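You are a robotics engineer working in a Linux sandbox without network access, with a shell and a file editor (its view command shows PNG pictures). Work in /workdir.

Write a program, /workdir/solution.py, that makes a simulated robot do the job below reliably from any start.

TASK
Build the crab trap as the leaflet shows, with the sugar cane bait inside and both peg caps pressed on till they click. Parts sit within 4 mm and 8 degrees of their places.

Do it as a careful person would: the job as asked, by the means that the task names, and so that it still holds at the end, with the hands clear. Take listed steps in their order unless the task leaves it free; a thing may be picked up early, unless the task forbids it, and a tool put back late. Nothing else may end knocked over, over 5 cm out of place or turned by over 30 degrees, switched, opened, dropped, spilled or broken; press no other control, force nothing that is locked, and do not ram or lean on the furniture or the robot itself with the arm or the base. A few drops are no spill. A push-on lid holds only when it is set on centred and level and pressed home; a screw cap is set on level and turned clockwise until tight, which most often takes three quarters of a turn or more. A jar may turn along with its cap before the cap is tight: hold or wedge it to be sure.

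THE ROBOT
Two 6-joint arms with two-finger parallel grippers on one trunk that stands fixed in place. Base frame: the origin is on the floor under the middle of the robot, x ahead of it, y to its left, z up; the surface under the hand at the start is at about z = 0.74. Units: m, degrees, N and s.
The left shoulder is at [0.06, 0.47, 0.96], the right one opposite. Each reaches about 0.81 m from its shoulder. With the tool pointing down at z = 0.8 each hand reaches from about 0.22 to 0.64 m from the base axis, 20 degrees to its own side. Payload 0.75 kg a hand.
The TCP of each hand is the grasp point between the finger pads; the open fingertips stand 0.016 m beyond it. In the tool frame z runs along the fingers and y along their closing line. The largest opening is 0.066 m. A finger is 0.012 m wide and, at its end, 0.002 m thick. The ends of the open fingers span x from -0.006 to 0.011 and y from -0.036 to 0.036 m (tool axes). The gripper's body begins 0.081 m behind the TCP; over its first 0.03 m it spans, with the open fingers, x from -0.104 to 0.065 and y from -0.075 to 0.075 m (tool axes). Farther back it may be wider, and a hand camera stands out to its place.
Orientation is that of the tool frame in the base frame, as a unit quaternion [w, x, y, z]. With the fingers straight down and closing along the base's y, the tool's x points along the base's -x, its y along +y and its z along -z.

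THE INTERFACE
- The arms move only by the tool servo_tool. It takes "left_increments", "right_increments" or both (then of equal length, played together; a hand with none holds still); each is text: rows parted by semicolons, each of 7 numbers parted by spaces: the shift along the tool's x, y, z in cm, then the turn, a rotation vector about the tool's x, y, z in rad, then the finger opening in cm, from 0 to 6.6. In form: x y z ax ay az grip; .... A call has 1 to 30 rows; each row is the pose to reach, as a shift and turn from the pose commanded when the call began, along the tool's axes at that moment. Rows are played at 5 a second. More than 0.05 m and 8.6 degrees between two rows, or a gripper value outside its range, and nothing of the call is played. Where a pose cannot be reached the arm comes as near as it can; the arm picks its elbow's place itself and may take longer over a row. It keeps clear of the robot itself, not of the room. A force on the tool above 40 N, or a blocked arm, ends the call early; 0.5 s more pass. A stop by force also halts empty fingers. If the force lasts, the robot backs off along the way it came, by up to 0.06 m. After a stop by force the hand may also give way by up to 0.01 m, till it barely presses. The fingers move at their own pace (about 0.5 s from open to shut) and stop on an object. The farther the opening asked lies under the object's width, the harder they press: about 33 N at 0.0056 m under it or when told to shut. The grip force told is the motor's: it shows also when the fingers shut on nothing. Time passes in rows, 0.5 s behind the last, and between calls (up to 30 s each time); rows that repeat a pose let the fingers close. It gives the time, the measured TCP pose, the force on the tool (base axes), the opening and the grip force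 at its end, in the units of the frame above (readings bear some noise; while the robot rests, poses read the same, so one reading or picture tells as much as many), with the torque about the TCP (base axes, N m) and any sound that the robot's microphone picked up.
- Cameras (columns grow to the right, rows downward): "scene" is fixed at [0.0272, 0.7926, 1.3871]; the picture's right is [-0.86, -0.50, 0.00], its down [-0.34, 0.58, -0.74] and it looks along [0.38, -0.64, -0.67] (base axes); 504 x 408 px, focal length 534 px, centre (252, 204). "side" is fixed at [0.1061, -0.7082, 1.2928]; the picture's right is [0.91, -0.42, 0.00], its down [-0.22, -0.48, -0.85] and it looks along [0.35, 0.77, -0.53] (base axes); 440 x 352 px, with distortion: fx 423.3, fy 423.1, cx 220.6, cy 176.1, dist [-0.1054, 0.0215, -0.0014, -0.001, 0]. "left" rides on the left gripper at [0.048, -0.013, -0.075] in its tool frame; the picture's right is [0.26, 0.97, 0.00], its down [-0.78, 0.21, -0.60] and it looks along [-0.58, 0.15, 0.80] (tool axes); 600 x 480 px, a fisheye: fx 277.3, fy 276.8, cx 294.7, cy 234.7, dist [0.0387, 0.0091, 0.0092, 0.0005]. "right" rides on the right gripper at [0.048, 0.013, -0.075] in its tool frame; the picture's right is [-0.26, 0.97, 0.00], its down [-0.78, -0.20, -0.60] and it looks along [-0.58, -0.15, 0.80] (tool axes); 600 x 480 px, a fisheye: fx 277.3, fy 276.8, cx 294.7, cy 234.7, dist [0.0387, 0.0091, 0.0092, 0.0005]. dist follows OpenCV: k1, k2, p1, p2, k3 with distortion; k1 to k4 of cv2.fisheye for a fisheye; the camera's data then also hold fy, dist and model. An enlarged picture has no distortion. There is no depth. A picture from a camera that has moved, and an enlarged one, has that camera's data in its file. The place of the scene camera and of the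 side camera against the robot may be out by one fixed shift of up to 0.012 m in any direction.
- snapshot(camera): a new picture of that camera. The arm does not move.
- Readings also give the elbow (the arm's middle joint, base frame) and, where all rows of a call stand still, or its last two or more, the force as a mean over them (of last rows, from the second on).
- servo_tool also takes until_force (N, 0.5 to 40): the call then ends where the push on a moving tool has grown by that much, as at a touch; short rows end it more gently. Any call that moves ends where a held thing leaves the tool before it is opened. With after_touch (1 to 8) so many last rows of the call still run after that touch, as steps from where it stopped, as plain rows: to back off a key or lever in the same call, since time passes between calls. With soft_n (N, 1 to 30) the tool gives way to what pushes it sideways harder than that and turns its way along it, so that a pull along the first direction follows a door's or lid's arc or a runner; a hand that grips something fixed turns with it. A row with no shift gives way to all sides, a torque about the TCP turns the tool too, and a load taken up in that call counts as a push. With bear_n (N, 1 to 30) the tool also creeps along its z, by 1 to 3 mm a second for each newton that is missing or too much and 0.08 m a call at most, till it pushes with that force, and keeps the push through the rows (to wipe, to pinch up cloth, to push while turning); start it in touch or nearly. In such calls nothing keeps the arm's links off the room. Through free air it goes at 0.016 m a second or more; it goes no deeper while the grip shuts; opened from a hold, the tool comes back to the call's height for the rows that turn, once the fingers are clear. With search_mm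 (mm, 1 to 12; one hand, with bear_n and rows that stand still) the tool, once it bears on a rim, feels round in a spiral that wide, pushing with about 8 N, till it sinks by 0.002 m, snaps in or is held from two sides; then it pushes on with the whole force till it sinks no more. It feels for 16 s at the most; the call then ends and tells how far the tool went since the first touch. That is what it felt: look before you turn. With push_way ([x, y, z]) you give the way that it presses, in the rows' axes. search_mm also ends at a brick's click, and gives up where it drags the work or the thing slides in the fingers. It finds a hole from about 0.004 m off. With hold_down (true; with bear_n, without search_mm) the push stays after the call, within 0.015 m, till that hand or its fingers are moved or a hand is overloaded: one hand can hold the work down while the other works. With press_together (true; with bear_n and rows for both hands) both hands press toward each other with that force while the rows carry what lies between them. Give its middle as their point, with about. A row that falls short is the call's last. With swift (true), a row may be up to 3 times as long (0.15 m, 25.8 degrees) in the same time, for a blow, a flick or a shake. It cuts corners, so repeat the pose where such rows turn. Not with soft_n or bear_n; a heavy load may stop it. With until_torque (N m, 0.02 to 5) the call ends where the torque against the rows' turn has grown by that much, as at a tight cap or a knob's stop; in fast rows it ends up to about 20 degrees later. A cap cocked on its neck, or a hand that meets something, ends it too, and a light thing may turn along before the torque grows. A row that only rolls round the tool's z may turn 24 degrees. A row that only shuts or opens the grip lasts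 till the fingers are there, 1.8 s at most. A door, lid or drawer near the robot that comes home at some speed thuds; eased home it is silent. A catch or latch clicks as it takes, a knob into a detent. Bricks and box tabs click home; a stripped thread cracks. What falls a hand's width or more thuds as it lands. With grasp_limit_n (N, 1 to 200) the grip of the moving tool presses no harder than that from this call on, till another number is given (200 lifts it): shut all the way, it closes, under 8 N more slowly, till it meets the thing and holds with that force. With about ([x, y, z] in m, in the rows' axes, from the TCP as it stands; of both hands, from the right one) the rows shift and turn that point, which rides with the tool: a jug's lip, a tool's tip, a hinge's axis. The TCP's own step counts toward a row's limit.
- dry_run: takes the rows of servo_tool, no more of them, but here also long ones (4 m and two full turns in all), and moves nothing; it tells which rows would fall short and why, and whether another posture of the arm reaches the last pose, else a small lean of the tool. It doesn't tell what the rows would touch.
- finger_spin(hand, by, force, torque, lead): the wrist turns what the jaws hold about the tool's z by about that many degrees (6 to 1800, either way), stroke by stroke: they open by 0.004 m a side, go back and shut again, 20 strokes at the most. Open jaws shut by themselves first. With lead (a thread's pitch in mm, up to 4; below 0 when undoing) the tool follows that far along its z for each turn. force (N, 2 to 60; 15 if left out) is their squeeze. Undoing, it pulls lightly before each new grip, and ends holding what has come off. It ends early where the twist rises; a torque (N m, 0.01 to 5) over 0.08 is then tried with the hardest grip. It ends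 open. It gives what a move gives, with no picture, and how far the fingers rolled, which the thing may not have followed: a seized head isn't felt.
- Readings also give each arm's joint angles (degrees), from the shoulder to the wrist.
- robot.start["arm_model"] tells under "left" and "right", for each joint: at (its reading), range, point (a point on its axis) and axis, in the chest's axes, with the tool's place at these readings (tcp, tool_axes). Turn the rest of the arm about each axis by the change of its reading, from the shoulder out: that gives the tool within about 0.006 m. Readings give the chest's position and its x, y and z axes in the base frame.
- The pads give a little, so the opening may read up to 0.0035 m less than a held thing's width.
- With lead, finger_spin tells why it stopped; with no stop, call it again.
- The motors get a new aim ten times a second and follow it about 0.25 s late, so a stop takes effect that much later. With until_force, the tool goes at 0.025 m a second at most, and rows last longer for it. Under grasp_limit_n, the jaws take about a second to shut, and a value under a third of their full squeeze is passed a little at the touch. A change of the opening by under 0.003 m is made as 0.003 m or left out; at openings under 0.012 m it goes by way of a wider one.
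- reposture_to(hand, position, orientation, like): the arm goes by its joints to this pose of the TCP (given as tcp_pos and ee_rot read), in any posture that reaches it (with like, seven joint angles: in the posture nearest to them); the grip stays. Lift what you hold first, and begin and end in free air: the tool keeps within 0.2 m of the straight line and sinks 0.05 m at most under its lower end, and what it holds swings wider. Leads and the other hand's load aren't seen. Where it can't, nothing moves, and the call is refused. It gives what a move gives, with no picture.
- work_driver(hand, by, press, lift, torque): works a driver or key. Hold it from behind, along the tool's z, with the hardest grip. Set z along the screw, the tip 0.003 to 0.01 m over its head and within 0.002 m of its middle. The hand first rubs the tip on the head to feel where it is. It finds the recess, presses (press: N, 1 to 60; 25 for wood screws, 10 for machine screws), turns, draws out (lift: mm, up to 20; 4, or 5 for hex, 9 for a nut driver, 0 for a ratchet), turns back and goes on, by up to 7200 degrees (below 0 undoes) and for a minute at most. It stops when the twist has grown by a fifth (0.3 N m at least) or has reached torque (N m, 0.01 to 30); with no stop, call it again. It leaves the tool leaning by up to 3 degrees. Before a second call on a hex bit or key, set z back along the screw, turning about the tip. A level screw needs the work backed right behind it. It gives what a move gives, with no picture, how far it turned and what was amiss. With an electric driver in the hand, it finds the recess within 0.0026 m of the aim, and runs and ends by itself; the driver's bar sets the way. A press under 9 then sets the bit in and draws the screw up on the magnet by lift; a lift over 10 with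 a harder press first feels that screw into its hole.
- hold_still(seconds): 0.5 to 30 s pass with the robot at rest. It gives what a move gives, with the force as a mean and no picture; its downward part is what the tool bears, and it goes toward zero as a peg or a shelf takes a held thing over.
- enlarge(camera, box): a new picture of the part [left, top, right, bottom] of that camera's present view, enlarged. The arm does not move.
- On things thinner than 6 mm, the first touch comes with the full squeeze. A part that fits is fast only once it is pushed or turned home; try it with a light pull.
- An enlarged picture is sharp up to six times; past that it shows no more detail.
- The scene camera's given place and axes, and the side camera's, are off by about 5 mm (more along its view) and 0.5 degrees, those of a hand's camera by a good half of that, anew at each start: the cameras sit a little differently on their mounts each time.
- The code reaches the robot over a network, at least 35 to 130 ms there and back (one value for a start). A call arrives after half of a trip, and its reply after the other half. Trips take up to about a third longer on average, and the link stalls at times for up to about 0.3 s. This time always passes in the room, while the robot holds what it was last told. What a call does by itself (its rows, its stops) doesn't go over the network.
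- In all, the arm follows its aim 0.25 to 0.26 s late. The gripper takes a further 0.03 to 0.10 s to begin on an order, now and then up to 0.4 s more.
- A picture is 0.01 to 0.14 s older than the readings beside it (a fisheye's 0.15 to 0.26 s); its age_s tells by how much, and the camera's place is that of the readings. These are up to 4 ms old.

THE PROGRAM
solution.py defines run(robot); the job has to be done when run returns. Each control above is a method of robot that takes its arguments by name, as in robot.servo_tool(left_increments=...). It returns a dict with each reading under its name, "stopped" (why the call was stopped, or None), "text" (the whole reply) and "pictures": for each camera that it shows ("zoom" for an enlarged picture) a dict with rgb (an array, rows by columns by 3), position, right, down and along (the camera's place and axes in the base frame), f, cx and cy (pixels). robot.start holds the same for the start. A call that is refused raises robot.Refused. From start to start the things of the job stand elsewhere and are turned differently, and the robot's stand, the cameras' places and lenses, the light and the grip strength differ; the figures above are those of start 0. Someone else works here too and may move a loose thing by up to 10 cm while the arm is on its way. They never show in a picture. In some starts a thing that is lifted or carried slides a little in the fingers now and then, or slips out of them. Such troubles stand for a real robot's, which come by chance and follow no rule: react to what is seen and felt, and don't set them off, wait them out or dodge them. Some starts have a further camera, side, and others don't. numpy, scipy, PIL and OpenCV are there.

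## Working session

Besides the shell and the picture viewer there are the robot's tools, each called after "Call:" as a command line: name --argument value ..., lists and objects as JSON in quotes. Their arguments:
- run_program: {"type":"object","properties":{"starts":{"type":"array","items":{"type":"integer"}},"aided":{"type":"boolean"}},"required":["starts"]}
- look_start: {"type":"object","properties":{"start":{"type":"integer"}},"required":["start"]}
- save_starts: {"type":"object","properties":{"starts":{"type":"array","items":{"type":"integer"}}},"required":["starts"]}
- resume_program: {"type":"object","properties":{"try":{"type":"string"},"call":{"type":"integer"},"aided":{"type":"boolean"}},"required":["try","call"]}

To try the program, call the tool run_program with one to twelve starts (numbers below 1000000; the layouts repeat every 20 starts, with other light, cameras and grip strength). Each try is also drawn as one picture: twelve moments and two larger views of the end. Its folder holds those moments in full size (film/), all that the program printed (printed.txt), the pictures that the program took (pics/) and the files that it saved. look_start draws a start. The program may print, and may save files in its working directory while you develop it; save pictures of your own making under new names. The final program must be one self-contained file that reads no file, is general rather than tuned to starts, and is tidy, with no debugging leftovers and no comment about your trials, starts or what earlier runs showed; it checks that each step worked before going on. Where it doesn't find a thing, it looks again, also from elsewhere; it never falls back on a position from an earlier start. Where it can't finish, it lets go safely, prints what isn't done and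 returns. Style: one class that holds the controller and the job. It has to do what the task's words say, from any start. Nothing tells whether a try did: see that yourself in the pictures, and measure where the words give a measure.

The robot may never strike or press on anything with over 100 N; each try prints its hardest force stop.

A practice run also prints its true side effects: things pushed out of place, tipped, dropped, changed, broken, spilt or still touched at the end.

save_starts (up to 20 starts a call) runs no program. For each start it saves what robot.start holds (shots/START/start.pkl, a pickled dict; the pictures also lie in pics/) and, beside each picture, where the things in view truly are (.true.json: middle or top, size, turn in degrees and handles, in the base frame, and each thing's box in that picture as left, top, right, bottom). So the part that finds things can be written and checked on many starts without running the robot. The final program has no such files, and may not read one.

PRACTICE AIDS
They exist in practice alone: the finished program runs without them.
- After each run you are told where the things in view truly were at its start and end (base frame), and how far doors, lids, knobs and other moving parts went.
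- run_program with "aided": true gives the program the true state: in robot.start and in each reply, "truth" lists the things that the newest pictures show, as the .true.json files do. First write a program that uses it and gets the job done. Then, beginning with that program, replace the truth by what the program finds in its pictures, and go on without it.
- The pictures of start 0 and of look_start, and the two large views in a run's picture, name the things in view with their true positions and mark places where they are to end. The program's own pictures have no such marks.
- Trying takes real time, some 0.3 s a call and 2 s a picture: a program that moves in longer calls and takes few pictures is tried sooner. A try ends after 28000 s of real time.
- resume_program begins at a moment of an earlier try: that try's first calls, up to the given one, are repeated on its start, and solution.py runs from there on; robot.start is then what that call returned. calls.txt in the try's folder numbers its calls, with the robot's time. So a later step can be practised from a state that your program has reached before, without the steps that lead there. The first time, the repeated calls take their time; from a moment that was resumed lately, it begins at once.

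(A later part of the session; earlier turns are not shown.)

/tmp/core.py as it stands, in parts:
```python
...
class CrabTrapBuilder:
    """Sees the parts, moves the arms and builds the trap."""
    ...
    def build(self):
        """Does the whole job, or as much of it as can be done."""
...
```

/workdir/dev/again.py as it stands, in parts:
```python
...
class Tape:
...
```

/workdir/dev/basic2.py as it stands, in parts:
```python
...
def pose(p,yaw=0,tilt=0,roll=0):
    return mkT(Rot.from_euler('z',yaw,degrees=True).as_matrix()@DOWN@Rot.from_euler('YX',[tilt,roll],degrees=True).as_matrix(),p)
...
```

```bash
cd /workdir; cat src/c_vision.py
```

```text
class Trouble(Exception):
    """Something did not go as it should; lost is a thing that has to be sought for that."""

    def __init__(self, message, lost=None):
        super().__init__(message)
        self.lost = lost


class Node(SimpleNamespace):
    """A pose in the tree of what is known; it equals only itself."""

    __eq__, __ne__, __hash__ = object.__eq__, object.__ne__, object.__hash__


class CrabTrapBuilder:
    """Sees the parts, moves the arms and builds the trap."""

    # Uncertainties, as three shifts and three turns.
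    JOINT_DOUBT = (0.6, 0.8, 0.8, 1.8, 1.8, 3.0)
    SAG_DOUBT = (0.7, 0.7, 0.7, 0.15, 0.15, 0.15)
    MOUNT_DOUBT = (3.0, 3.0, 3.5, 0.3, 0.3, 0.3)
    SHAPE_DOUBT = (0.12, 0.12, 0.12, 0.06, 0.06, 0.06)
    TRAP_DOUBT = (0.8, 0.8, 0.8, 0.3, 0.3, 0.4)

    def __init__(self, robot):
        self.robot = robot
        self.random = np.random.default_rng(0)
        self.shapes = {kind: build_shape(**shape) for kind, shape in SHAPES.items()}
        self.covariance = np.zeros((0, 0))
        self.nodes, self.things, self.heard, self.slid = [], [], "", False
        self.hints, self.inspected = {}, []
        self.arms = [self.new_arm(hand) for hand in HANDS]
        self.read(robot.start)

    # ---- What is known: a tree of poses with one covariance ----

    def new_node(self, parent, pose, **fields):
        first = len(self.covariance)
        self.covariance = np.pad(self.covariance, (0, 6))
        node = Node(slot=slice(first, first + 6), parent=parent, pose=pose, **fields)
        self.nodes.append(node)
        return node

    def new_arm(self, hand):
        start = self.robot.start
        read, picture = self.read_pose(start, hand), start["pictures"][hand]
        camera = shift(*picture["position"] * 1000)
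        camera[:3, :3] = Rotation.from_matrix(
            np.c_[picture["right"], picture["down"], picture["along"]]).as_matrix()
        arm = self.new_node(None, read, hand=hand, offsets=np.zeros(6), command=read,
                            anchored=False, q=joint_angles(hand, read), opening=66.0, held=None,
                            span=0.0, slide=np.zeros(6), cast=np.ones(3, np.float32), setbacks=[])
        arm.tool = self.new_node(arm, shift(), shape=self.shapes["hand"])
        arm.camera = self.new_node(arm.tool, inverse(read) @ camera)
        self.covariance[arm.slot, arm.slot] = np.diag(np.radians(self.JOINT_DOUBT) ** 2)
        self.doubt(arm.tool, self.SAG_DOUBT)
        self.doubt(arm.camera, self.MOUNT_DOUBT)
        return arm

    def new_thing(self, kind, pose):
        thing = self.new_node(None, pose, kind=kind, shape=self.shapes[kind], fitted=False,
                              relays=0, misses=0)
        self.things.append(thing)
        return thing

    def other(self, arm):
        return self.arms[arm is self.arms[0]]

    def all(self, kind):
        return [thing for thing in self.things if thing.kind == kind]

    def group(self, thing):
        """A thing and the parts that ride on it."""
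        return [thing] + [part for part in self.things if part.parent is thing]

    def stand(self, thing):
        """The rack or the tray, whichever a part of this kind is kept on."""
        return self.all("rack" if thing.kind in PLATES else "tray")[0]

    def trap(self):
        return [part for frame in self.all("frame") for part in self.group(frame)]

    @staticmethod
    def read_pose(reply, hand):
        pose = shift(*np.array(reply[hand + "_tcp_pos"]) * 1000)
        pose[:3, :3] = Rotation.from_quat(np.roll(reply[hand + "_ee_rot"], -1)).as_matrix()
        return pose

    def read(self, reply):
        """Takes in a reply's readings. An arm's sag is forgotten as its posture changes."""
        self.reply, self.proofs = reply, {}
        self.heard += str(reply.get("heard") or "")
        for arm in self.arms:
            q = joint_angles(arm.hand, self.read_pose(reply, arm.hand))
            if np.isnan(q).any():
                side = -1 if arm.hand == "left" else 1
                q = np.delete(reply[arm.hand + "_joint angles"], 2) * (side, 1, 1, side, 1, side)
            keep = np.exp(-length(q - arm.q) / 60)
            self.doubt(arm.tool, np.sqrt(1 - keep ** 2) * np.array(self.SAG_DOUBT), keep)
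            arm.tool.pose = twisted(shift(), keep * difference(arm.tool.pose, shift()))
            arm.q, arm.pose = q, tool_pose(arm.hand, q + arm.offsets)
            arm.width = reply[arm.hand + "_width"] * 1000

    def where(self, node):
        return shift() if node is None else self.where(node.parent) @ node.pose

    @staticmethod
    def spread(sigma, lever=(0, 0, 0)):
        """Covariance of a twist whose turns are about a point at -lever from its origin."""
        root = np.diag(np.r_[sigma[:3], np.radians(sigma[3:])])
        root[:3, 3:] = np.cross(root[3:, 3:], lever).T
        return root @ root.T

    def doubt(self, node, sigma, keep=1.0, pivot=None):
        """Makes a pose less certain, in its parent's axes; keep scales what was known."""
        self.covariance[node.slot] *= keep
        self.covariance[:, node.slot] *= keep
        lever = np.zeros(3) if pivot is None else node.pose[:3, 3] - pivot
        self.covariance[node.slot, node.slot] += self.spread(sigma, lever)

    def attach(self, thing, parent, pose, sigma, pivot=None):
        thing.parent, thing.pose = parent, pose
        self.doubt(thing, sigma, 0.0, pivot)

    def sensitivity(self, node, point):
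        """How a point that rides on a node shifts and turns with each unknown."""
        result = np.zeros((6, len(self.covariance)))
        while node is not None:
            if hasattr(node, "offsets"):
                result[:, node.slot] = jacobian(node.hand, node.q + node.offsets, point)
            else:
                axes = self.where(node.parent)[:3, :3].T
                result[:, node.slot] = np.block([
                    [axes, 0 * axes], [np.cross(axes, point - self.where(node)[:3, 3]), axes]]).T
            node = node.parent
        return result

    def learn(self, link, fit):
        """Kalman update by a fit; link tells how the fitted pose depends on the unknowns."""
        gain = self.covariance @ link.T
        change = gain @ fit.pull
        self.covariance -= gain @ fit.weight @ gain.T
        self.covariance = (self.covariance + self.covariance.T) / 2
        for node in self.nodes:
            if hasattr(node, "offsets"):
                node.offsets += np.degrees(change[node.slot])
                node.pose = tool_pose(node.hand, node.q + node.offsets)
            else:
                node.pose = twisted(node.pose, change[node.slot])

    # ---- Seeing ----

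    def view(self, arm, picture=None):
        """A picture of the hand's camera, evenly exposed, with the fingers masked."""
        picture = picture or self.robot.snapshot(camera=arm.hand)["pictures"][arm.hand]
        view = SimpleNamespace(
            arm=arm, edges={}, lens=np.r_[picture["dist"][::-1], 1],
            focal=np.array([picture["f"], picture["fy"]]),
            centre=np.array([picture["cx"], picture["cy"]]) - 0.5)
        image = cv2.GaussianBlur(picture["rgb"].astype(np.float32), (0, 0), 0.7) / arm.cast
        view.clear = self.clear_pixels(view, image.shape[:2])
        view.image = image * float(np.clip(95 / np.median(image[view.clear]), 0.8, 2.0))
        view.paints, view.tones = paint_map(view), np.log(view.image + 15)
        return view

    def clear_pixels(self, view, size):
        """The pixels that show the room, not the fingers or the lens's dark rim."""
        rows, columns = np.indices(size)
        mask = (np.hypot(columns - view.centre[0], rows - view.centre[1]) > 315) | (rows > 440)
        mask = np.pad(mask[1:-1, 1:-1], 1, constant_values=True).astype(np.uint8)
        for piece, side in itertools.product(FINGER_PIECES, (1, -1)):
            points = apply(inverse(view.arm.camera.pose),
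                           np.add(piece, (0, view.arm.width / 2, 0)) * (1, side, 1))
            ahead = points[points[:, 2] >= 1]
            cuts = [ahead + (point - ahead) * (ahead[:, 2:] - 1) / (ahead[:, 2:] - point[2])
                    for point in points[points[:, 2] < 1]]
            points = np.vstack([ahead] + cuts)
            order = cv2.convexHull(np.float32(points[:, :2] / points[:, 2:]), returnPoints=False)
            hull = unit(points[order.ravel()])
            rim = np.linspace(hull, np.roll(hull, -1, 0), 8, axis=1).reshape(-1, 3)
            cv2.fillPoly(mask, [np.round(project(view, rim)).astype(np.int32)], 1)
        return cv2.dilate(mask, np.ones((7, 7), np.uint8)) == 0

    def pixels(self, view, points):
        return project(view, apply(inverse(self.where(view.arm.camera)), points))

    def in_sight(self, view, thing, points, moved):
        """Indices of a thing's points that nothing else hides; moved holds poses on trial."""
        camera = self.where(view.arm.camera)
        seen = np.flatnonzero(pixel_values(view.clear, self.pixels(view, points))
                              & ~hidden(PLATFORM, points, camera[:3, 3]))
        for other in self.things + [self.other(view.arm).tool]:
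            if other is not thing and len(seen):
                back = inverse(moved[other] if other in moved else self.where(other))
                local, eye = apply(back, points[seen]), apply(back, camera[:3, 3])
                aside = length(np.cross(unit(local - eye), other.shape.middle - eye))
                if aside.min() < length(other.shape.size) / 2:
                    seen = seen[~hidden(other.shape, local, eye)]
        return seen

    def outline(self, view, group, pose):
        """Visible edge points, about three pixels apart, their directions, and which are outer.

        The group is a thing at this pose followed by the parts that ride on it. A held plate's
        creases count too, lest they be taken for the outer edges close beside them.
        """
        if group[0].kind == "fingers":
            points, directions = np.split(group[0].edges, 2, axis=1)
            return apply(pose, points), directions @ pose[:3, :3].T, np.ones(len(points), bool)
        moved = {group[0]: pose, **{part: pose @ part.pose for part in group[1:]}}
        found = []
        for part, place in moved.items():
            eye = apply(inverse(place), self.where(view.arm.camera)[:3, 3])
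            edges = np.vstack([part.shape.edges, contour(part.shape, eye)])
            edges = edges[np.isin(facing(edges, eye), (0, self.creased(view, part)))]
            sight = edges[:, :3] - eye
            across = length(np.cross(unit(sight), edges[:, 3:6]))
            spacing = 2 * view.focal[0] * across / length(sight)
            edges = edges[np.arange(len(edges)) * 0.618034 % 1 < spacing / 3]
            edges = edges[~hidden(part.shape, edges[:, :3], eye)]
            points = apply(place, rounded(edges, part.shape.bevel, eye))
            seen = self.in_sight(view, part, points, moved)
            found.append(np.c_[points, edges[:, 3:6] @ place[:3, :3].T, facing(edges, eye)][seen])
        found = np.vstack(found)
        return found[:, :3], found[:, 3:6], found[:, 6] == 0

    def creased(self, view, part):
        return part.kind in PLATES and part is self.other(view.arm).held

    def painted_points(self, view, group, pose):
        """Points of a thing at which its colours should show, and these colours."""
        if group[0].kind == "fingers":
            return np.zeros((0, 3)), np.zeros(0, int)
        inner = apply(pose, group[0].shape.inner)
        seen = self.in_sight(view, group[0], inner, {part: pose @ part.pose for part in group[1:]})
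        return inner[seen], group[0].shape.coats[seen]

    def linearise(self, view, points, directions, origin):
        """Pixels and normals of edge points, and how a twist moves them along the normals."""
        back = inverse(self.where(view.arm.camera))
        local = apply(back, points)
        pixels = project(view, local)
        slopes = np.stack([project(view, local + 0.01 * axis) - pixels
                           for axis in back[:3, :3].T], axis=1) / 0.01
        normals = unit(np.einsum("nij,ni->nj", slopes, directions))[:, ::-1] * (-1, 1)
        push = np.einsum("nij,nj->ni", slopes, normals)
        return pixels, normals, np.c_[push, np.cross(points - origin, push)]

    def search(self, view, group, pose, prior):
        """The pose within the prior whose edges and colour best match the picture."""
        points, directions, _ = self.outline(view, group, pose)
        if len(points) < 10:
            return pose
        some = self.random.permutation(len(points))[:110]
        points, origin = points[some], pose[:3, 3]
        _, normals, slopes = self.linearise(view, points, directions[some], origin)
        values, vectors = np.linalg.eigh(prior)
        root = vectors * np.sqrt(np.maximum(values, 0))
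        motion = (slopes @ root).T @ (slopes @ root) / len(points)
        reach = np.sqrt(np.trace(motion))
        if reach < 1.3:
            return pose
        bins = np.round(np.arctan2(normals[:, 1], normals[:, 0]) / np.pi * 8).astype(int) % 8
        inner, coats = (values[:40] for values in self.painted_points(view, group, pose))
        points = np.vstack([points, inner])
        back = inverse(self.where(view.arm.camera))
        blurs = [blur for blur in (5.0, 2.5) if reach > 1.6 * blur] + [1.2, 1.2]
        samples = 1.3 * self.random.standard_normal((int(min(2000, 200 * reach)), 6))
        for blur in blurs:
            twists = samples @ root.T
            turns = back[:3, :3] @ Rotation.from_rotvec(twists[:, 3:]).as_matrix()
            local = ((points - origin) @ np.swapaxes(turns, 1, 2)
                     + apply(back, origin + twists[:, :3])[:, None])
            pixels = project(view, local.astype(np.float32))
            score = pixel_values(edge_map(view, blur), pixels[:, :len(bins)], bins).mean(1)
            score = score * np.sqrt(blur)
            if len(inner):
                score += 0.25 * pixel_values(view.paints, pixels[:, len(bins):], coats).mean(1)
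            best = samples[np.argsort(0.002 * (samples ** 2).sum(1) - score)[:25]]
            jitter = np.linalg.cholesky(inverse(2 * np.eye(6) + 3 * motion / blur ** 2))
            samples = np.vstack([best, np.repeat(best, 20, 0)
                                 + self.random.standard_normal((500, 6)) @ jitter.T])
        return twisted(pose, root @ best[0])

    def fit(self, view, group, start, prior, guess=None):
        """Fits a group's edges to the picture; None where too little of it is in sight."""
        prior = prior + self.spread(self.TRAP_DOUBT if len(group) > 1 else self.SHAPE_DOUBT)
        pose = self.search(view, group, start, prior) if guess is None else guess
        for widths in ((2.0, 1.4), (1.0, 0.8, 0.8)):
            points, directions, outer = self.outline(view, group, pose)
            if outer.sum() < 10:
                return None
            points, directions = apply(inverse(pose), points), directions @ pose[:3, :3]
            for width in widths:
                pixels, normals, slopes = self.linearise(
                    view, apply(pose, points), directions @ pose[:3, :3].T, pose[:3, 3])
                offsets, support = edge_offsets(view, pixels, normals, width)
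                weighted = slopes.T * support * 0.5 / width ** 2
                information = weighted @ slopes
                blend = inverse(np.eye(6) + information @ prior)
                pull = blend @ weighted @ (offsets + slopes @ difference(pose, start))
                pose = twisted(start, prior @ pull)
        inner, coats = self.painted_points(view, group, pose)
        colours = pixel_values(view.paints, self.pixels(view, inner), coats)
        return SimpleNamespace(
            pose=pose, pull=pull, weight=blend @ information, surprise=pull @ prior @ pull,
            count=outer.sum(), edges=support[outer].mean(), shown=len(inner),
            colour=colours.mean() if len(inner) > 3 else 1.0)

    def link(self, view, thing):
        """How the thing's pose against the camera depends on the unknowns."""
        origin = self.where(thing)[:3, 3]
        return self.sensitivity(thing, origin) - self.sensitivity(view.arm.camera, origin)

    def slack(self, thing):
        """Covariance of a shift that a thing may have made unnoticed."""
        if thing.fitted:
            return self.spread((1, 1, 1.5, 1, 2.5, 1))
        if thing.parent:
            return self.spread((5, 0.1, 8, 0.3, 7, 0.3), thing.pose[:3, 3] - PAD)
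        if self.racked(thing):
            along = thing.pose[:3, 0]
            return np.kron(np.diag([6, np.radians(2)]) ** 2, np.outer(along, along))
        return self.spread((6, 6, 0, 0, 0, 4))

    @staticmethod
    def racked(thing):
        return thing.kind in PLATES and not thing.parent and not lies(thing.pose)

    def keep_in_slot(self, plate):
        """Takes in that both ends of a plate stand in the nearest slot of the rack."""
        rack, ends = self.all("rack")[0], apply(plate.pose, [(-50, 0, 0), (50, 0, 0)])
        link = rack.pose[:3, 1] @ np.array(
            [self.sensitivity(plate, end) - self.sensitivity(rack, end) for end in ends])[:, :3]
        across = apply(inverse(rack.pose), ends)[:, 1]
        miss = min((slot - across for slot in RACK_SLOTS), key=length)
        weight = inverse(link @ self.covariance @ link.T + 0.6 ** 2 * np.eye(2))
        self.learn(link, SimpleNamespace(pull=weight @ miss, weight=weight))

    def track(self, view, group, thorough=False):
        """Refines a group's pose by a picture: True, False where it isn't there, None if unseen.

        A thorough look also tries farther off, unless a fuller view has just borne the pose out.
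        """
        thing = group[0]
        link, pose = self.link(view, thing), self.where(thing)
        prior = link @ self.covariance @ link.T
        fit = self.fit(view, group, pose, prior)
        self.note("fit", view, group, fit)
        if fit is None:
            return None
        proven = self.convincing(fit) and fit.count < self.proofs.get(thing, 0)
        if thorough and not proven and (fit.edges < 0.68 or fit.surprise > 15):
            own = link[:, thing.slot]
            wider = self.fit(view, group, pose, prior + own @ self.slack(thing) @ own.T)
            self.note("wider", view, group, wider)
            needed = max(0.55, fit.edges + self.convincing(fit) * (0.02 + 0.9 / np.sqrt(fit.count)))
            if wider and self.convincing(wider) and wider.edges > needed:
                self.covariance[thing.slot, thing.slot] += self.slack(thing)
                fit = wider
        if self.convincing(fit):
            self.learn(link, fit)
            if thing is not self.other(view.arm).held:
                self.proofs[thing] = max(fit.count, self.proofs.get(thing, 0))
            return True
        return False if fit.count > 20 or fit.shown > 0.7 * len(thing.shape.inner) else None

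    @staticmethod
    def convincing(fit):
        return fit.edges > 0.5 and fit.colour > 0.1 and fit.surprise < 40

    def calibrate_mount(self, view):
        """Finds the camera's place on the hand and its colour cast by the grey fingers."""
        arm = view.arm
        first, last = FINGER_EDGES[:, :3], FINGER_EDGES[:, 3:]
        points = np.linspace(first, last, 16)[1:-1].reshape(-1, 3) + (0, arm.width / 2, 0)
        edges = np.c_[points, np.tile(unit(last - first), (14, 1))]
        edges = np.vstack([edges, edges * (1, -1, 1, 1, -1, 1)])
        fingers = SimpleNamespace(kind="fingers", edges=edges)
        bare = SimpleNamespace(**{**vars(view), "edges": {}, "clear": np.ones_like(view.clear)})
        tool = self.where(arm.tool)
        link = self.sensitivity(arm.tool, tool[:3, 3]) - self.sensitivity(arm.camera, tool[:3, 3])
        fit = self.fit(bare, [fingers], tool, link @ self.covariance @ link.T)
        self.note("fit", view, [fingers], fit)
        if self.convincing(fit):
            self.learn(link, fit)
        grey = view.image[5:400, 90:-90][~self.clear_pixels(view, view.clear.shape)[5:400, 90:-90]]
        grey = grey[grey.sum(1) < np.percentile(grey.sum(1), 60)] + 1
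        arm.cast = np.clip(np.median(grey / grey[:, 1:2], axis=0), 0.7, 1.4) ** 0.6

    def note(self, *what):
        pass
```

View /tmp/m.jpg

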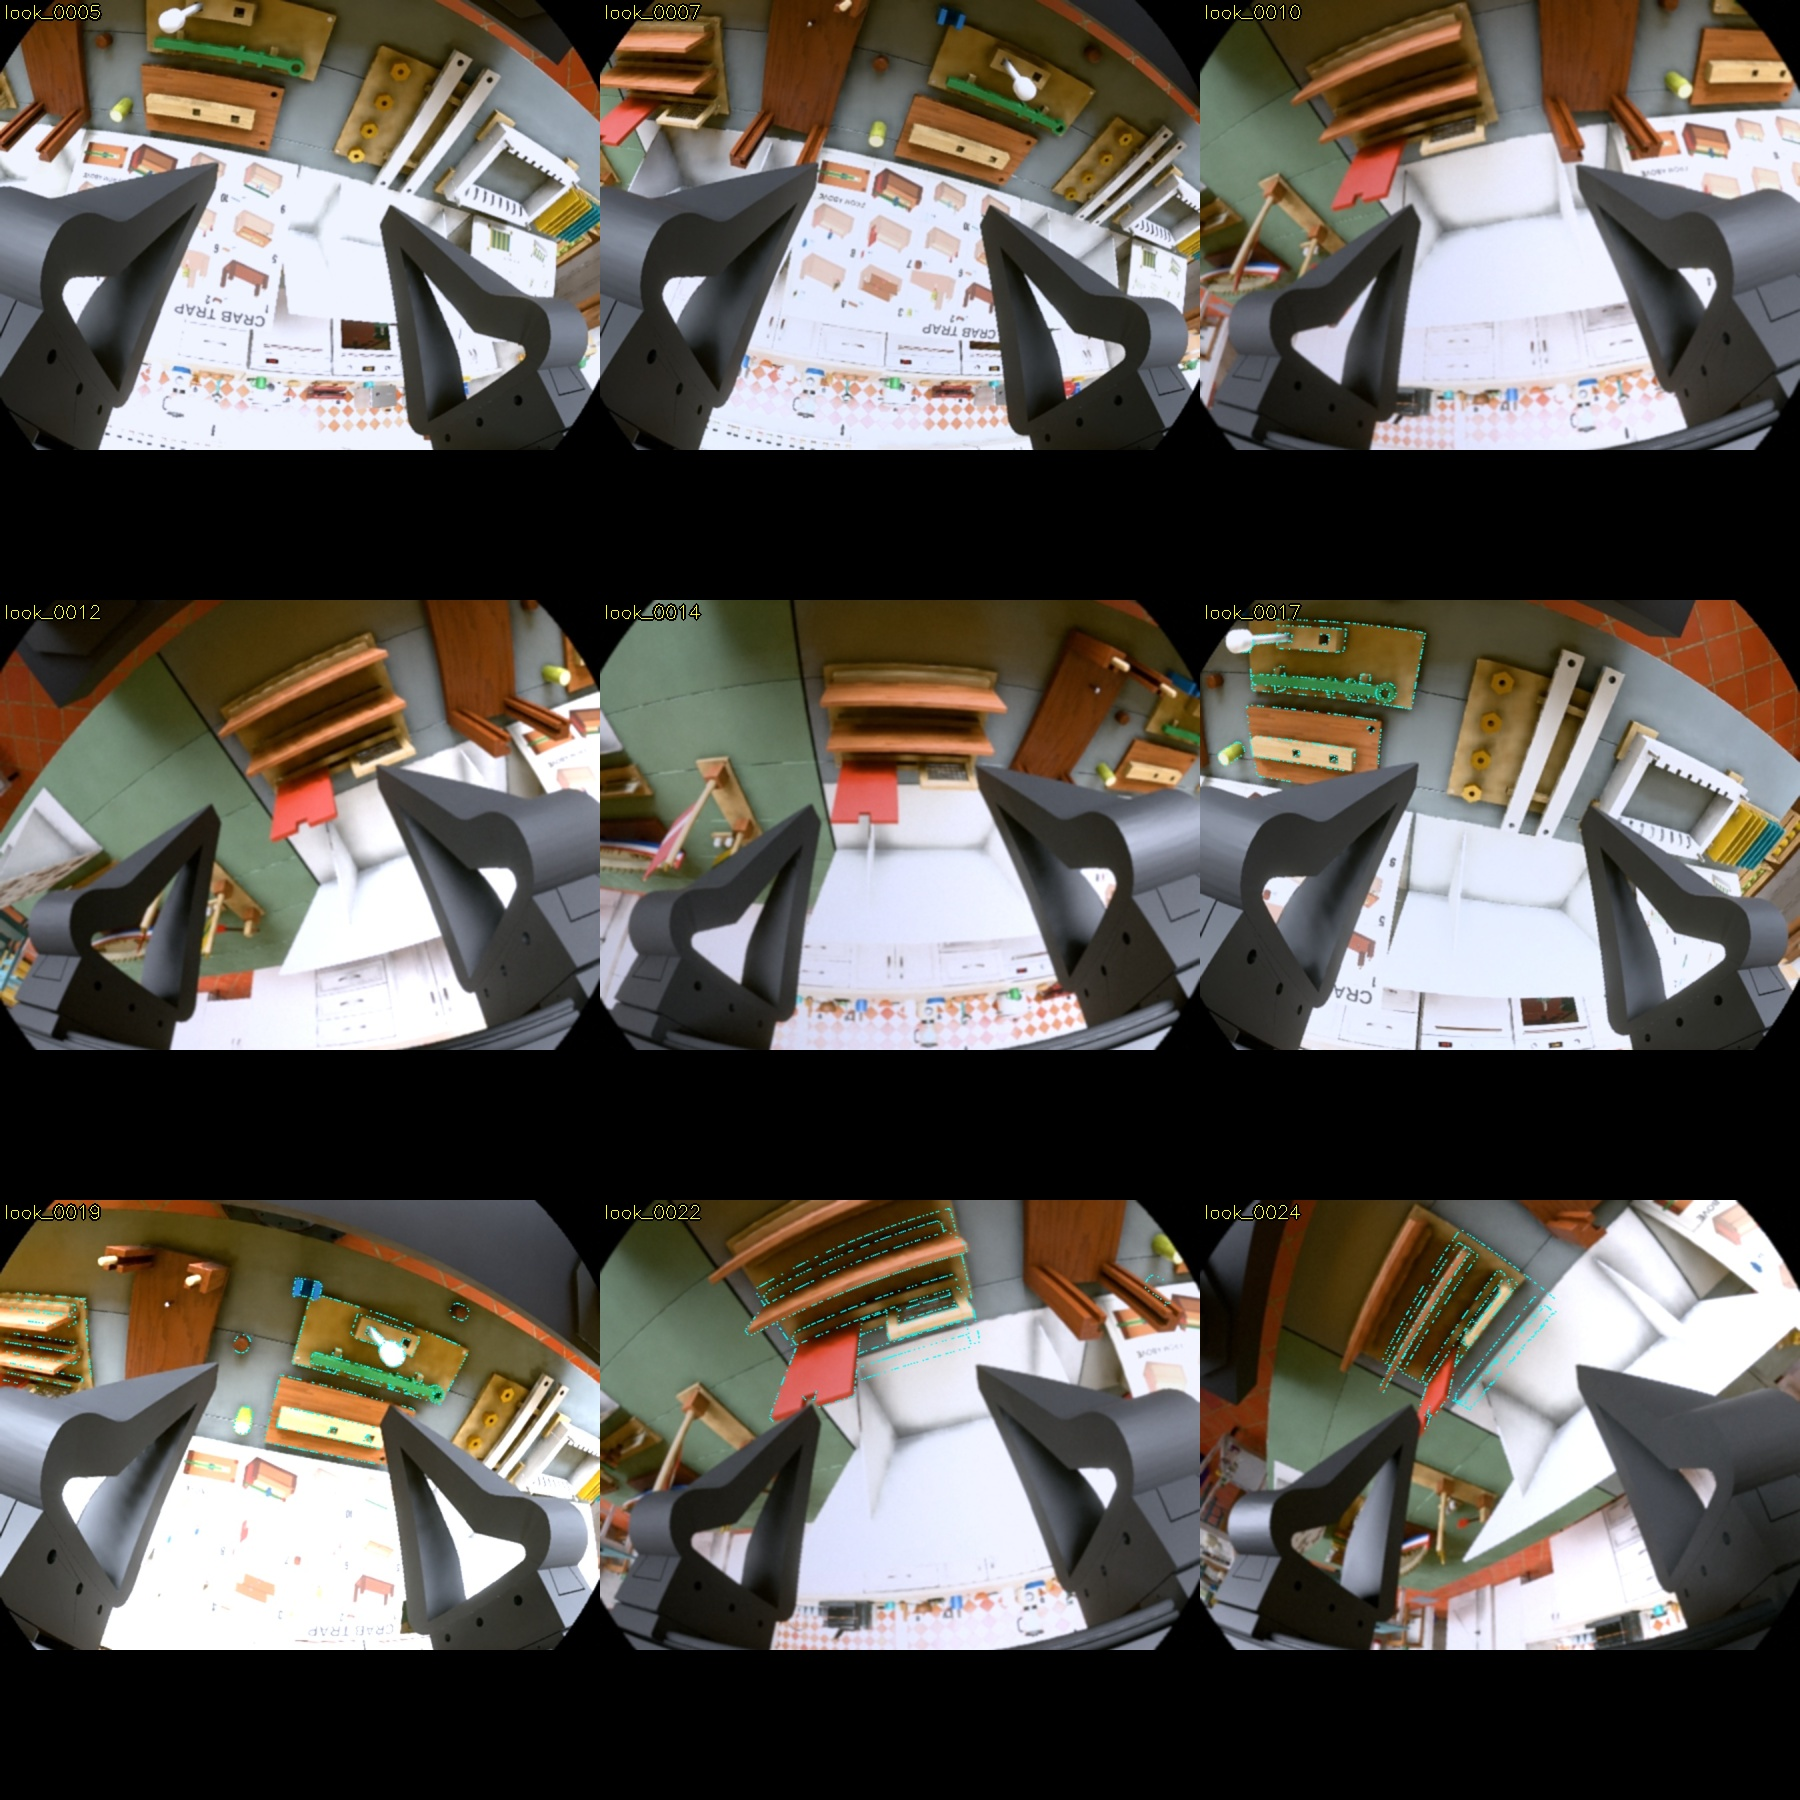

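```bash
cd /workdir; cat > /tmp/t150.py <<'EOF'
import sys; sys.path.insert(0,'/workdir/dev')
from again import *
run='037_start150'
b=CrabTrapBuilder(Tape(run))
def note(tag,*a):
    if tag=='survey':
        print(b.robot.n,a[0].arm.hand,'offs',[m.offsets.round(1) for m in b.arms],' '.join('%s%s'%(t.kind,t.pose[:2,3].round(0)) for t in b.things))
    if tag in('fit','wider') and a[2] is not None and a[1][0].kind in('rack',): print('   ',tag,a[1][0].kind,a[2].count,round(a[2].edges,2),round(a[2].colour,2),round(a[2].surprise),a[2].pose[:3,3])
    if tag=='spot': print('    spot',a[1].kind,[(round(float(f.merit),2),int(f.count),round(f.surprise),f.place[:2,3].round(0)) for f in a[2][:3]])
b.note=note; b.robot.upto=30
try: b.build()
except End as e: print('end',e)
EOF
python3 /tmp/t150.py; sed -n 1,252p src/b_geom.py
```

```text
5 left offs [array([0., 0., 0., 0., 0., 0.]), array([0., 0., 0., 0., 0., 0.])] 
7 left offs [array([0., 0., 0., 0., 0., 0.]), array([0., 0., 0., 0., 0., 0.])] 
    spot tray [(0.69, 268, 10, array([ 323., -380.])), (0.69, 262, 6, array([ 323., -380.])), (0.68, 267, 5, array([ 323., -380.]))]
10 right offs [array([0., 0., 0., 0., 0., 0.]), array([0., 0., 0., 0., 0., 0.])] 
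    spot tray [(0.63, 268, 6, array([ 330., -386.]))]
12 right offs [array([0., 0., 0., 0., 0., 0.]), array([0., 0., 0., 0., 0., 0.])] 
14 right offs [array([0., 0., 0., 0., 0., 0.]), array([0., 0., 0., 0., 0., 0.])] 
    spot tray [(0.88, 232, 14, array([274., 156.])), (0.88, 234, 7, array([274., 156.])), (0.88, 232, 6, array([274., 156.]))]
    spot roof [(0.98, 164, 10, array([440., 196.])), (0.97, 165, 7, array([440., 197.])), (0.97, 164, 17, array([440., 197.]))]
    spot lever [(1.06, 110, 23, array([345., 229.])), (1.06, 114, 0, array([345., 229.])), (1.06, 114, 0, array([345., 229.]))]
    spot stick [(1.01, 25, 0, array([286., 183.])), (1.01, 30, 0, array([286., 183.]))]
    spot bait [(1.05, 19, 0, array([467.,  52.])), (1.05, 19, 0, array([467.,  52.])), (1.05, 20, 1, array([466.,  53.]))]
    spot cap [(0.68, 20, 5, array([183., 531.])), (0.62, 19, 3, array([175., 540.]))]
    spot cap [(0.68, 20, 5, array([183., 531.])), (0.62, 19, 3, array([175., 540.]))]
17 left offs [array([-0. , -0.4, -0.5,  3.6,  0.4, -1. ]), array([0., 0., 0., 0., 0., 0.])] tray[285. 185.] roof[448. 203.] lever[342. 229.] stick[285. 183.] bait[467.  52.]
    spot roof [(0.99, 210, 0, array([453., 206.])), (0.99, 210, 1, array([453., 206.])), (0.99, 211, 1, array([453., 206.]))]
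    spot lever [(1.0, 117, 1, array([346., 232.])), (1.0, 117, 0, array([346., 232.])), (1.0, 117, 0, array([346., 232.]))]
    spot stick [(1.03, 40, 0, array([289., 186.])), (1.03, 40, 0, array([289., 186.]))]
    spot bait [(1.05, 24, 0, array([474.,  56.])), (1.05, 24, 0, array([474.,  56.])), (1.05, 24, 0, array([474.,  56.]))]
    spot rack [(0.84, 153, 5, array([ 424., -338.])), (0.84, 152, 19, array([ 425., -339.])), (0.82, 156, 15, array([ 422., -330.]))]
    spot board [(0.61, 45, 1, array([ 360., -269.]))]
    spot board [(0.61, 45, 1, array([ 360., -269.]))]
    spot grille [(0.73, 58, 5, array([ 440., -304.])), (0.68, 63, 7, array([ 440., -278.]))]
    spot rest [(1.04, 39, 1, array([263.,  92.])), (1.04, 39, 1, array([263.,  92.])), (1.02, 40, 2, array([263.,  92.]))]
    spot cap [(1.09, 18, 0, array([359.,  31.])), (1.09, 18, 1, array([359.,  30.])), (1.09, 18, 1, array([359.,  30.]))]
    spot cap [(1.03, 17, 0, array([219., 305.])), (1.03, 17, 0, array([219., 306.])), (0.91, 17, 0, array([219., 312.]))]
19 left offs [array([ 0.5,  0.1, -0.7,  3.4,  0.4, -1.3]), array([0., 0., 0., 0., 0., 0.])] tray[290. 185.] roof[453. 206.] lever[346. 231.] stick[289. 186.] bait[474.  56.] rack[ 424. -337.] rest[262.  92.] cap[359.  30.] cap[219. 306.]
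    fit rack 781 0.5 0.49 15 [ 395.73 -346.34  750.56]
    wider rack 722 0.52 0.58 4 [ 397.96 -332.98  727.  ]
    spot board [(0.94, 97, 5, array([ 392., -328.])), (0.93, 96, 8, array([ 392., -331.])), (0.92, 97, 9, array([ 393., -329.]))]
    spot board [(0.74, 118, 4, array([ 446., -251.])), (0.72, 119, 3, array([ 445., -252.])), (0.71, 119, 3, array([ 445., -252.]))]
    spot door [(0.93, 75, 18, array([ 446., -403.])), (0.92, 75, 8, array([ 445., -401.])), (0.92, 75, 10, array([ 445., -401.]))]
    spot grille [(0.89, 99, 1, array([ 443., -268.])), (0.88, 98, 1, array([ 443., -268.])), (0.88, 98, 2, array([ 443., -268.]))]
22 right offs [array([ 1.9,  0.2, -0.9,  3.5,  0.5, -1.5]), array([ 0.8, -1.1,  0.5,  1. ,  1.5, -3.9])] tray[298. 190.] roof[460. 216.] lever[353. 238.] stick[297. 191.] bait[485.  66.] rack[ 445. -328.] rest[273.  97.] cap[371.  38.] cap[224. 309.] board[ 383. -331.] door[ 447. -386.] grille[ 442. -269.]
    fit rack 585 0.41 0.42 14 [ 441.2  -323.65  737.69]
    wider rack 581 0.4 0.43 5 [ 441.36 -323.28  737.88]
    spot board [(1.05, 103, 1, array([ 389., -340.])), (1.05, 103, 1, array([ 389., -340.])), (1.04, 107, 0, array([ 388., -330.]))]
    spot door [(0.86, 60, 2, array([ 454., -387.])), (0.86, 58, 2, array([ 454., -387.])), (0.85, 57, 1, array([ 454., -387.]))]
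    spot grille [(0.95, 72, 22, array([ 448., -270.])), (0.95, 72, 14, array([ 448., -270.])), (0.9, 73, 8, array([ 449., -273.]))]
24 right offs [array([ 2.2,  0.3, -1. ,  3.6,  0.6, -1.6]), array([ 1. , -0.5,  0.1, -0.2,  1.1, -3.4])] tray[300. 192.] roof[462. 219.] lever[355. 240.] stick[299. 192.] bait[488.  69.] rack[ 451. -326.] rest[275.  98.] cap[374.  40.] cap[225. 310.] board[ 389. -334.] door[ 454. -387.] grille[ 448. -271.]
    fit rack 262 0.43 0.43 5 [ 452.19 -326.87  737.85]
    wider rack 392 0.48 0.59 10 [ 438.15 -327.04  741.83]
    spot roof [(0.99, 157, 22, array([409., 214.])), (0.99, 160, 6, array([408., 213.])), (0.99, 161, 3, array([408., 212.]))]
    spot board [(0.97, 67, 0, array([ 389., -331.])), (0.96, 67, 0, array([ 389., -331.])), (0.95, 67, 0, array([ 388., -329.]))]
    spot grille [(0.85, 66, 1, array([ 446., -268.])), (0.84, 66, 1, array([ 446., -268.])), (0.84, 66, 2, array([ 446., -268.]))]
    spot cap [(0.97, 18, 0, array([319.,  31.])), (0.97, 18, 0, array([319.,  31.])), (0.97, 18, 0, array([318.,  31.]))]
    spot frame [(0.91, 328, 25, array([342., -76.])), (0.91, 328, 25, array([342., -76.])), (0.8, 307, 7, array([342., -76.]))]
26 right offs [array([ 2.3,  0.3, -1.1,  3.6,  0.6, -1.5]), array([ 1.9, -0.2, -0.1, -0.7,  1. , -2.1])] tray[301. 192.] roof[409. 213.] lever[355. 240.] stick[300. 192.] bait[489.  69.] rack[ 451. -325.] cap[320.  31.] cap[226. 310.] board[ 389. -329.] door[ 454. -383.] grille[ 449. -267.] frame[344. -75.]
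    spot roof [(1.03, 311, 4, array([461., 219.])), (1.03, 311, 3, array([461., 219.])), (1.03, 311, 3, array([461., 219.]))]
    spot lever [(1.03, 126, 1, array([355., 239.])), (1.03, 125, 2, array([355., 239.])), (1.03, 125, 1, array([355., 239.]))]
    spot bait [(1.05, 26, 0, array([488.,  71.])), (1.05, 26, 1, array([488.,  70.])), (1.05, 26, 0, array([488.,  71.]))]
29 left offs [array([ 2.3,  0.4, -1. ,  3.6,  0.5, -1.6]), array([ 1.9, -0.2, -0.1, -0.7,  1. , -2.1])] tray[301. 192.] roof[461. 220.] lever[355. 240.] stick[299. 193.] bait[488.  70.] rack[ 451. -324.] cap[320.  31.] cap[226. 310.] board[ 389. -329.] door[ 454. -383.] grille[ 449. -267.]
end 
# The fingers as the hand camera sees them (y counts from the pad): straight edges, by which
# the camera's mount is calibrated, and convex pieces that cover them.
FINGER_EDGES = np.array([
    (7.96, 0, 16.12, -0.75, -0.09, 15.99), (-1.02, -0.13, 16.09, -10.51, 2.55, -10.26),
    (-10.52, 2.55, -10.25, -24.44, 6.42, -49.26), (2.66, 1.72, -1.22, -16.55, 6.97, -54.53),
    (2.34, 1.63, -0.57, 10.39, 5.97, -41.93), (8.7, -0.28, 17.17, 18.01, 5.34, -32.85),
    (8.47, 1.71, 17.06, 18.6, 22.9, -32.65), (-17.45, 6.97, -55.74, 10.96, 7.47, -55.62)])
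FINGER_PIECES = (
    [(8.5, 0, 16.5), (-1.2, 0, 16.5), (8.5, 2, 16.5), (-1, 2, 16), (18.5, 5.5, -35),
     (19, 24, -33), (-27, 6.5, -55), (-20, 24, -55)],
    [(x, y, z) for x, z in ((18, -35), (24, -41), (26.5, -45), (27.3, -49), (26, -54), (20, -59),
                            (-26, -58)) for y in (6.5, 26)],
    [(x, y, z) for x in (-20, 20) for y in (7.5, 26.5) for z in (-55, -76)])

# Colours as (lowest hue, highest hue, lowest saturation, highest saturation, lowest value).
PAINTS = {
    "dark wood": (6, 32, 0.33, 1.1, 0.05), "wood": (12, 34, 0.3, 1.1, 0.1),
    "pale wood": (29, 56, 0.19, 1.1, 0.12), "red": (-12, 18, 0.26, 1.1, 0.15),
    "cane": (46, 82, 0.22, 1.1, 0.12), "green": (90, 165, 0.27, 1.1, 0.08),
    "blue": (185, 235, 0.32, 1.1, 0.08), "white": (-180, 360, -1, 0.17, 0.4),
}


def corners(box):
    return np.array(list(itertools.product(*np.reshape(box, (3, 2)))), float)


def box_edges(box, step):
    """Points along a box's twelve edges, and the axis that each runs along."""
    points, axes = [], []
    for axis in range(3):
        spans = [box[2 * i:2 * i + 2] for i in range(3)]
        low, high = spans[axis]
        count = max(1, round((high - low) / step))
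        spans[axis] = low + (high - low) * (np.arange(count) + 0.5) / count
        points += itertools.product(*spans)
        axes += [axis] * (4 * count)
    return np.array(points, float), np.array(axes)


def circle(x, y, radius, z, count):
    """Points on a level circle, and its directions there."""
    angle = np.arange(count) * 2 * np.pi / count
    cos, sin = np.cos(angle), np.sin(angle)
    return np.c_[x + radius * cos, y + radius * sin, np.full(count, z)], np.c_[-sin, cos, 0 * cos]


def build_shape(paint, trim=None, boxes=(), turned=(), holes=(), bevel=0.0):
    """Samples a shape's edges, its turned faces and points just inside and outside it.

    An edge sample is a point, the edge's direction and the normals of the two faces there.
    The paint is that of the first piece, the trim that of the others where it differs.
    """
    boxes = np.array(boxes, float).reshape(-1, 6)
    edges, inner, faces, cylinders = [], [], [], []
    for box in boxes:
        points, axes = box_edges(box, 2.0)
        along, u, v = (np.eye(3)[(axes + i) % 3] for i in range(3))
        quarters = np.array([(1, 1), (1, -1), (-1, -1), (-1, 1)])
        around = np.stack([points + 0.2 * (a * u + b * v) + 0.013 * along
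                           for a, b in quarters])[:, :, None]
        solid = ((around > boxes[:, 0::2]) & (around < boxes[:, 1::2])).all(-1).any(-1)
        out = -quarters[solid.argmax(0)] * (solid.sum(0) == 1)[:, None]
        edges.append(np.c_[points, along, out[:, :1] * u, out[:, 1:] * v][solid.sum(0) % 2 == 1])
        inner.append(box_edges(box + np.tile([2, -2], 3), 8.0)[0])
    for x, y, profile in turned:
        normals = [(0, -1), *unit(np.diff(profile, axis=0))[:, ::-1] * (1, -1), (0, 1)]
        for (r, z), below, above in zip(profile, normals, normals[1:]):
            ring, along = circle(x, y, r, z, max(1, round(np.pi * r)))
            outward = np.cross(along, (0, 0, 1))
            edges.append(np.hstack([ring, along] + [outward * radial + (0, 0, upward)
                                                    for radial, upward in (below, above)]))
        for (r0, z0), (r1, z1) in zip(profile, profile[1:]):
            cylinders.append((x, y, min(r0, r1), z0, z1))
            slope = np.array([r1 - r0, z1 - z0])
            count = max(1, round(length(slope) / 2))
            for r, z in (r0, z0) + np.outer((np.arange(count) + 0.5) / count, slope):
                faces.append((x, y, r, z, *unit(slope)))
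                inner.append(circle(x, y, max(r - 2, 0), z, 5)[0])
    edges += [np.pad(np.hstack(circle(*hole, round(np.pi * hole[2]))), ((0, 0), (0, 6)))
              for hole in holes]
    edges = np.vstack(edges)
    keys = np.round(edges[:, :3] + 0.21 * edges[:, 3:6])
    edges = edges[np.unique(keys, axis=0, return_index=True)[1]]
    coats = [list(PAINTS).index(trim if trim and i else paint) for i in range(len(inner))]
    inner = np.vstack([np.c_[points, np.full(len(points), coat)]
                       for points, coat in zip(inner, coats)])
    order = np.random.default_rng(0).permutation
    inner = order(inner)[:70]
    bounds = np.array(list(boxes) + [(x - r, x + r, y - r, y + r, z0, z1)
                                     for x, y, r, z0, z1 in cylinders])
    low, high = bounds[:, 0::2].min(0), bounds[:, 1::2].max(0)
    balls = np.vstack([box_edges(box, 30.0)[0] for box in bounds] + list(map(corners, bounds)))
    return SimpleNamespace(
        bevel=bevel, boxes=boxes, cylinders=cylinders, faces=np.array(faces).reshape(-1, 6),
        edges=order(edges), inner=inner[:, :3], coats=inner[:, 3].astype(int), paint=coats[0],
        outer=order(box_edges(np.c_[low - 5, high + 5].ravel(), 10.0)[0])[:32],
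        bounds=bounds, middle=(low + high) / 2, size=high - low,
        lying=shift(z=high[0]) @ turn("y", 90) @ shift(z=-high[2] / 2),
        reversed=shift(z=high[2]) @ turn("x", 180),
        balls=np.pad(balls, ((0, 0), (0, 1))))


def contour(shape, eye):
    """Points and directions along which the turned faces pass out of sight of the eye."""
    x, y, radius, z, run, rise = shape.faces.T
    dx, dy = eye[0] - x, eye[1] - y
    cosine = (radius + run / rise * (eye[2] - z)) / (np.hypot(dx, dy) + 1e-9)
    found = []
    for side in (1, -1):
        angle = np.arctan2(dy, dx) + side * np.arccos(np.clip(cosine, -1, 1))
        cos, sin = np.cos(angle), np.sin(angle)
        found.append(np.c_[x + radius * cos, y + radius * sin, z,
                           run * cos, run * sin, rise][abs(cosine) < 1])
    return np.pad(np.vstack(found), ((0, 0), (0, 6)))


def facing(edges, eye):
    """For edge samples: 0 where the shape passes out of sight, 1 at a crease, -1 at the back."""
    first, second = (((eye - edges[:, :3]) * edges[:, i:i + 3]).sum(1) for i in (6, 9))
    return np.sign(first) * (first * second > 0)


def rounded(edges, bevel, eye):
    """Where the eye sees edge samples, given that the edges are rounded off."""
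    points, along, first, second = np.split(edges, 4, axis=1)
    corner, grazing = first + second, unit(np.cross(along, eye - points))
    outward = grazing * np.sign((grazing * corner).sum(1))[:, None]
    outward = np.where(facing(edges, eye)[:, None] > 0, unit(corner), outward)
    return points + bevel * (outward - corner)


def hidden(shape, points, eye):
    """Which of the points the shape hides from the eye; all in the shape's axes."""
    skin = 0.15
    ray = eye - points
    ray[abs(ray) < 1e-9] = 1e-9
    first = (shape.boxes[:, 0::2] + skin - points[:, None]) / ray[:, None]
    second = (shape.boxes[:, 1::2] - skin - points[:, None]) / ray[:, None]
    enter, leave = np.minimum(first, second).max(2), np.maximum(first, second).min(2)
    result = ((leave > np.maximum(enter, 0)) & (enter < 1)).any(1)
    square = (ray[:, :2] ** 2).sum(1)
    for x, y, radius, z0, z1 in shape.cylinders:
        offset = points[:, :2] - (x, y)
        middle = -(offset * ray[:, :2]).sum(1) / square
        half = np.sqrt(np.maximum(
            middle ** 2 - ((offset ** 2).sum(1) - (radius - skin) ** 2) / square, 0))
        ends = (np.array([[z0 + skin], [z1 - skin]]) - points[:, 2]) / ray[:, 2]
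        enter = np.maximum(middle - half, ends.min(0))
        result |= (np.minimum(middle + half, ends.max(0)) > np.maximum(enter, 0)) & (enter < 1)
    return result


def clearance(poses, balls, obstacles):
    """For each pose, the smallest gap between its balls and obstacles, each (pose, boxes)."""
    centres = apply(poses, balls[:, :3])
    gaps = np.full(len(poses), 60.0)
    for pose, boxes in obstacles:
        local = apply(inverse(pose), centres)
        outside = np.maximum(boxes[:, 0::2].min(0) - local, local - boxes[:, 1::2].max(0))
        rows, columns = np.nonzero(outside.max(-1) - balls[:, 3] < gaps[:, None])
        near = local[rows, columns, None]
        beyond = np.maximum(boxes[:, 0::2] - near, near - boxes[:, 1::2])
        distance = length(np.maximum(beyond, 0)) + np.minimum(beyond.max(-1), 0)
        np.minimum.at(gaps, rows, distance.min(-1) - balls[columns, 3])
    return gaps


def hand_balls(opening):
    finger = FINGER_BALLS + (0, opening / 2, 0, 0)
    return np.vstack([finger, finger * (1, -1, 1, 1), BODY_BALLS])


def between(first, last, count):
    """Evenly spaced poses from first to last, both included."""
    twist = difference(last, first)
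    return np.array([twisted(first, share * twist) for share in np.linspace(0, 1, count)])


def project(view, points):
    """Pixels of points given in the fisheye camera's axes."""
    radius = np.hypot(points[..., 0], points[..., 1]) + 1e-9
    angle = np.arctan2(radius, points[..., 2])
    bent = angle * np.polyval(view.lens, angle * angle)
    return points[..., :2] * (bent / radius)[..., None] * view.focal + view.centre


def pixel_values(image, pixels, *layers):
    """Nearest pixels of an image whose border holds the value for what lies outside."""
    columns = np.clip(pixels[..., 0] + 0.5, 0, image.shape[1] - 1).astype(int)
    rows = np.clip(pixels[..., 1] + 0.5, 0, image.shape[0] - 1).astype(int)
    return image[(rows, columns, *layers)]


def edge_offsets(view, pixels, normals, width):
    """How far along their normals the picture's edges lie from the pixels, with weights."""
    reach = np.ceil(2.5 * width) + 1.5
    steps = np.arange(-reach, reach + 0.1, 0.5)
    across = pixels[:, None] + steps[:, None] * normals[:, None]
    along = normals[:, None, ::-1] * (1, -1)
    profile = np.mean([cv2.remap(view.image, (across + k * along).astype(np.float32), None,
                                 cv2.INTER_LINEAR, borderMode=cv2.BORDER_REPLICATE)
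                       for k in range(-2, 3)], axis=0)
    slope = length(profile[:, 4:] - profile[:, :-4])
    before, here, after = slope[:, :-2], slope[:, 1:-1], slope[:, 2:]
    peak = (here >= before) & (here > after)
    bend = np.minimum(before - 2 * here + after, -1e-6)
    place = steps[3:-3] + peak * 0.25 * (before - after) / bend
    faint = 7 + 0.1 * profile[:, 3:-3].mean(2)
    support = peak * here ** 2 / (here ** 2 + faint ** 2) * np.exp(-0.5 * (place / width) ** 2)
    total = support.sum(1)
    return (support * place).sum(1) / (total + 1e-9), total / (total + 0.2)


def edge_map(view, blur):
    """Edge strength above its surroundings, blurred, for each of eight directions."""
    if not view.edges:
        gx, gy = (cv2.Sobel(view.image, cv2.CV_32F, *order) / 4 for order in ((1, 0), (0, 1)))
        xx, xy, yy = (gx * gx).sum(2), (gx * gy).sum(2), (gy * gy).sum(2)
        faint = 10 + 0.12 * view.image.mean(2)
        layers = []
        for angle in np.arange(8) * np.pi / 8:
            cos, sin = float(np.cos(angle)), float(np.sin(angle))
            square = np.maximum(cos * cos * xx + 2 * cos * sin * xy + sin * sin * yy, 0)
            layers.append((square / (xx + yy + 1e-3)) ** 4 * square / (square + faint ** 2))
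        view.edges[0] = np.dstack(layers) * view.clear[..., None]
    if blur not in view.edges:
        near = cv2.GaussianBlur(view.edges[0], (0, 0), blur)
        around = cv2.blur(near, (round(8 * blur) + 9,) * 2)
        view.edges[blur] = (near - around) * view.clear[..., None]
    return view.edges[blur]


def paint_map(view):
    """How well each pixel has each of the colours, from 0 to 1.

    The cane's cut end takes on the tint of any shade, and is told as a small bright spot.
    """
    hue, saturation, value = cv2.split(cv2.cvtColor(view.image / 255, cv2.COLOR_RGB2HSV))
    hue, saturation = np.where(hue > 300, hue - 360, hue), saturation * value / (value + 0.16)
    margins = np.dstack([
        np.minimum.reduce([(hue - low) / 6, (high - hue) / 6, (saturation - pale) / 0.1,
                           (rich - saturation) / 0.1, (value / dark - 1) * 2])
        for low, high, pale, rich, dark in PAINTS.values()])
    ground = 0.01 + np.maximum(*(cv2.morphologyEx(value, cv2.MORPH_OPEN, np.ones(line, np.uint8))
                                 for line in ((1, 49), (49, 1))))
    cut_end = np.minimum.reduce([(hue - 33) / 6, (170 - hue) / 6, (value / ground - 1.15) / 0.2])
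    cane = margins[..., list(PAINTS).index("cane")]
    np.maximum(cane, np.minimum(cut_end, 0.3), out=cane)
    return np.where(view.clear[..., None], np.clip(margins + 0.5, 0, 1), 0.3)
```

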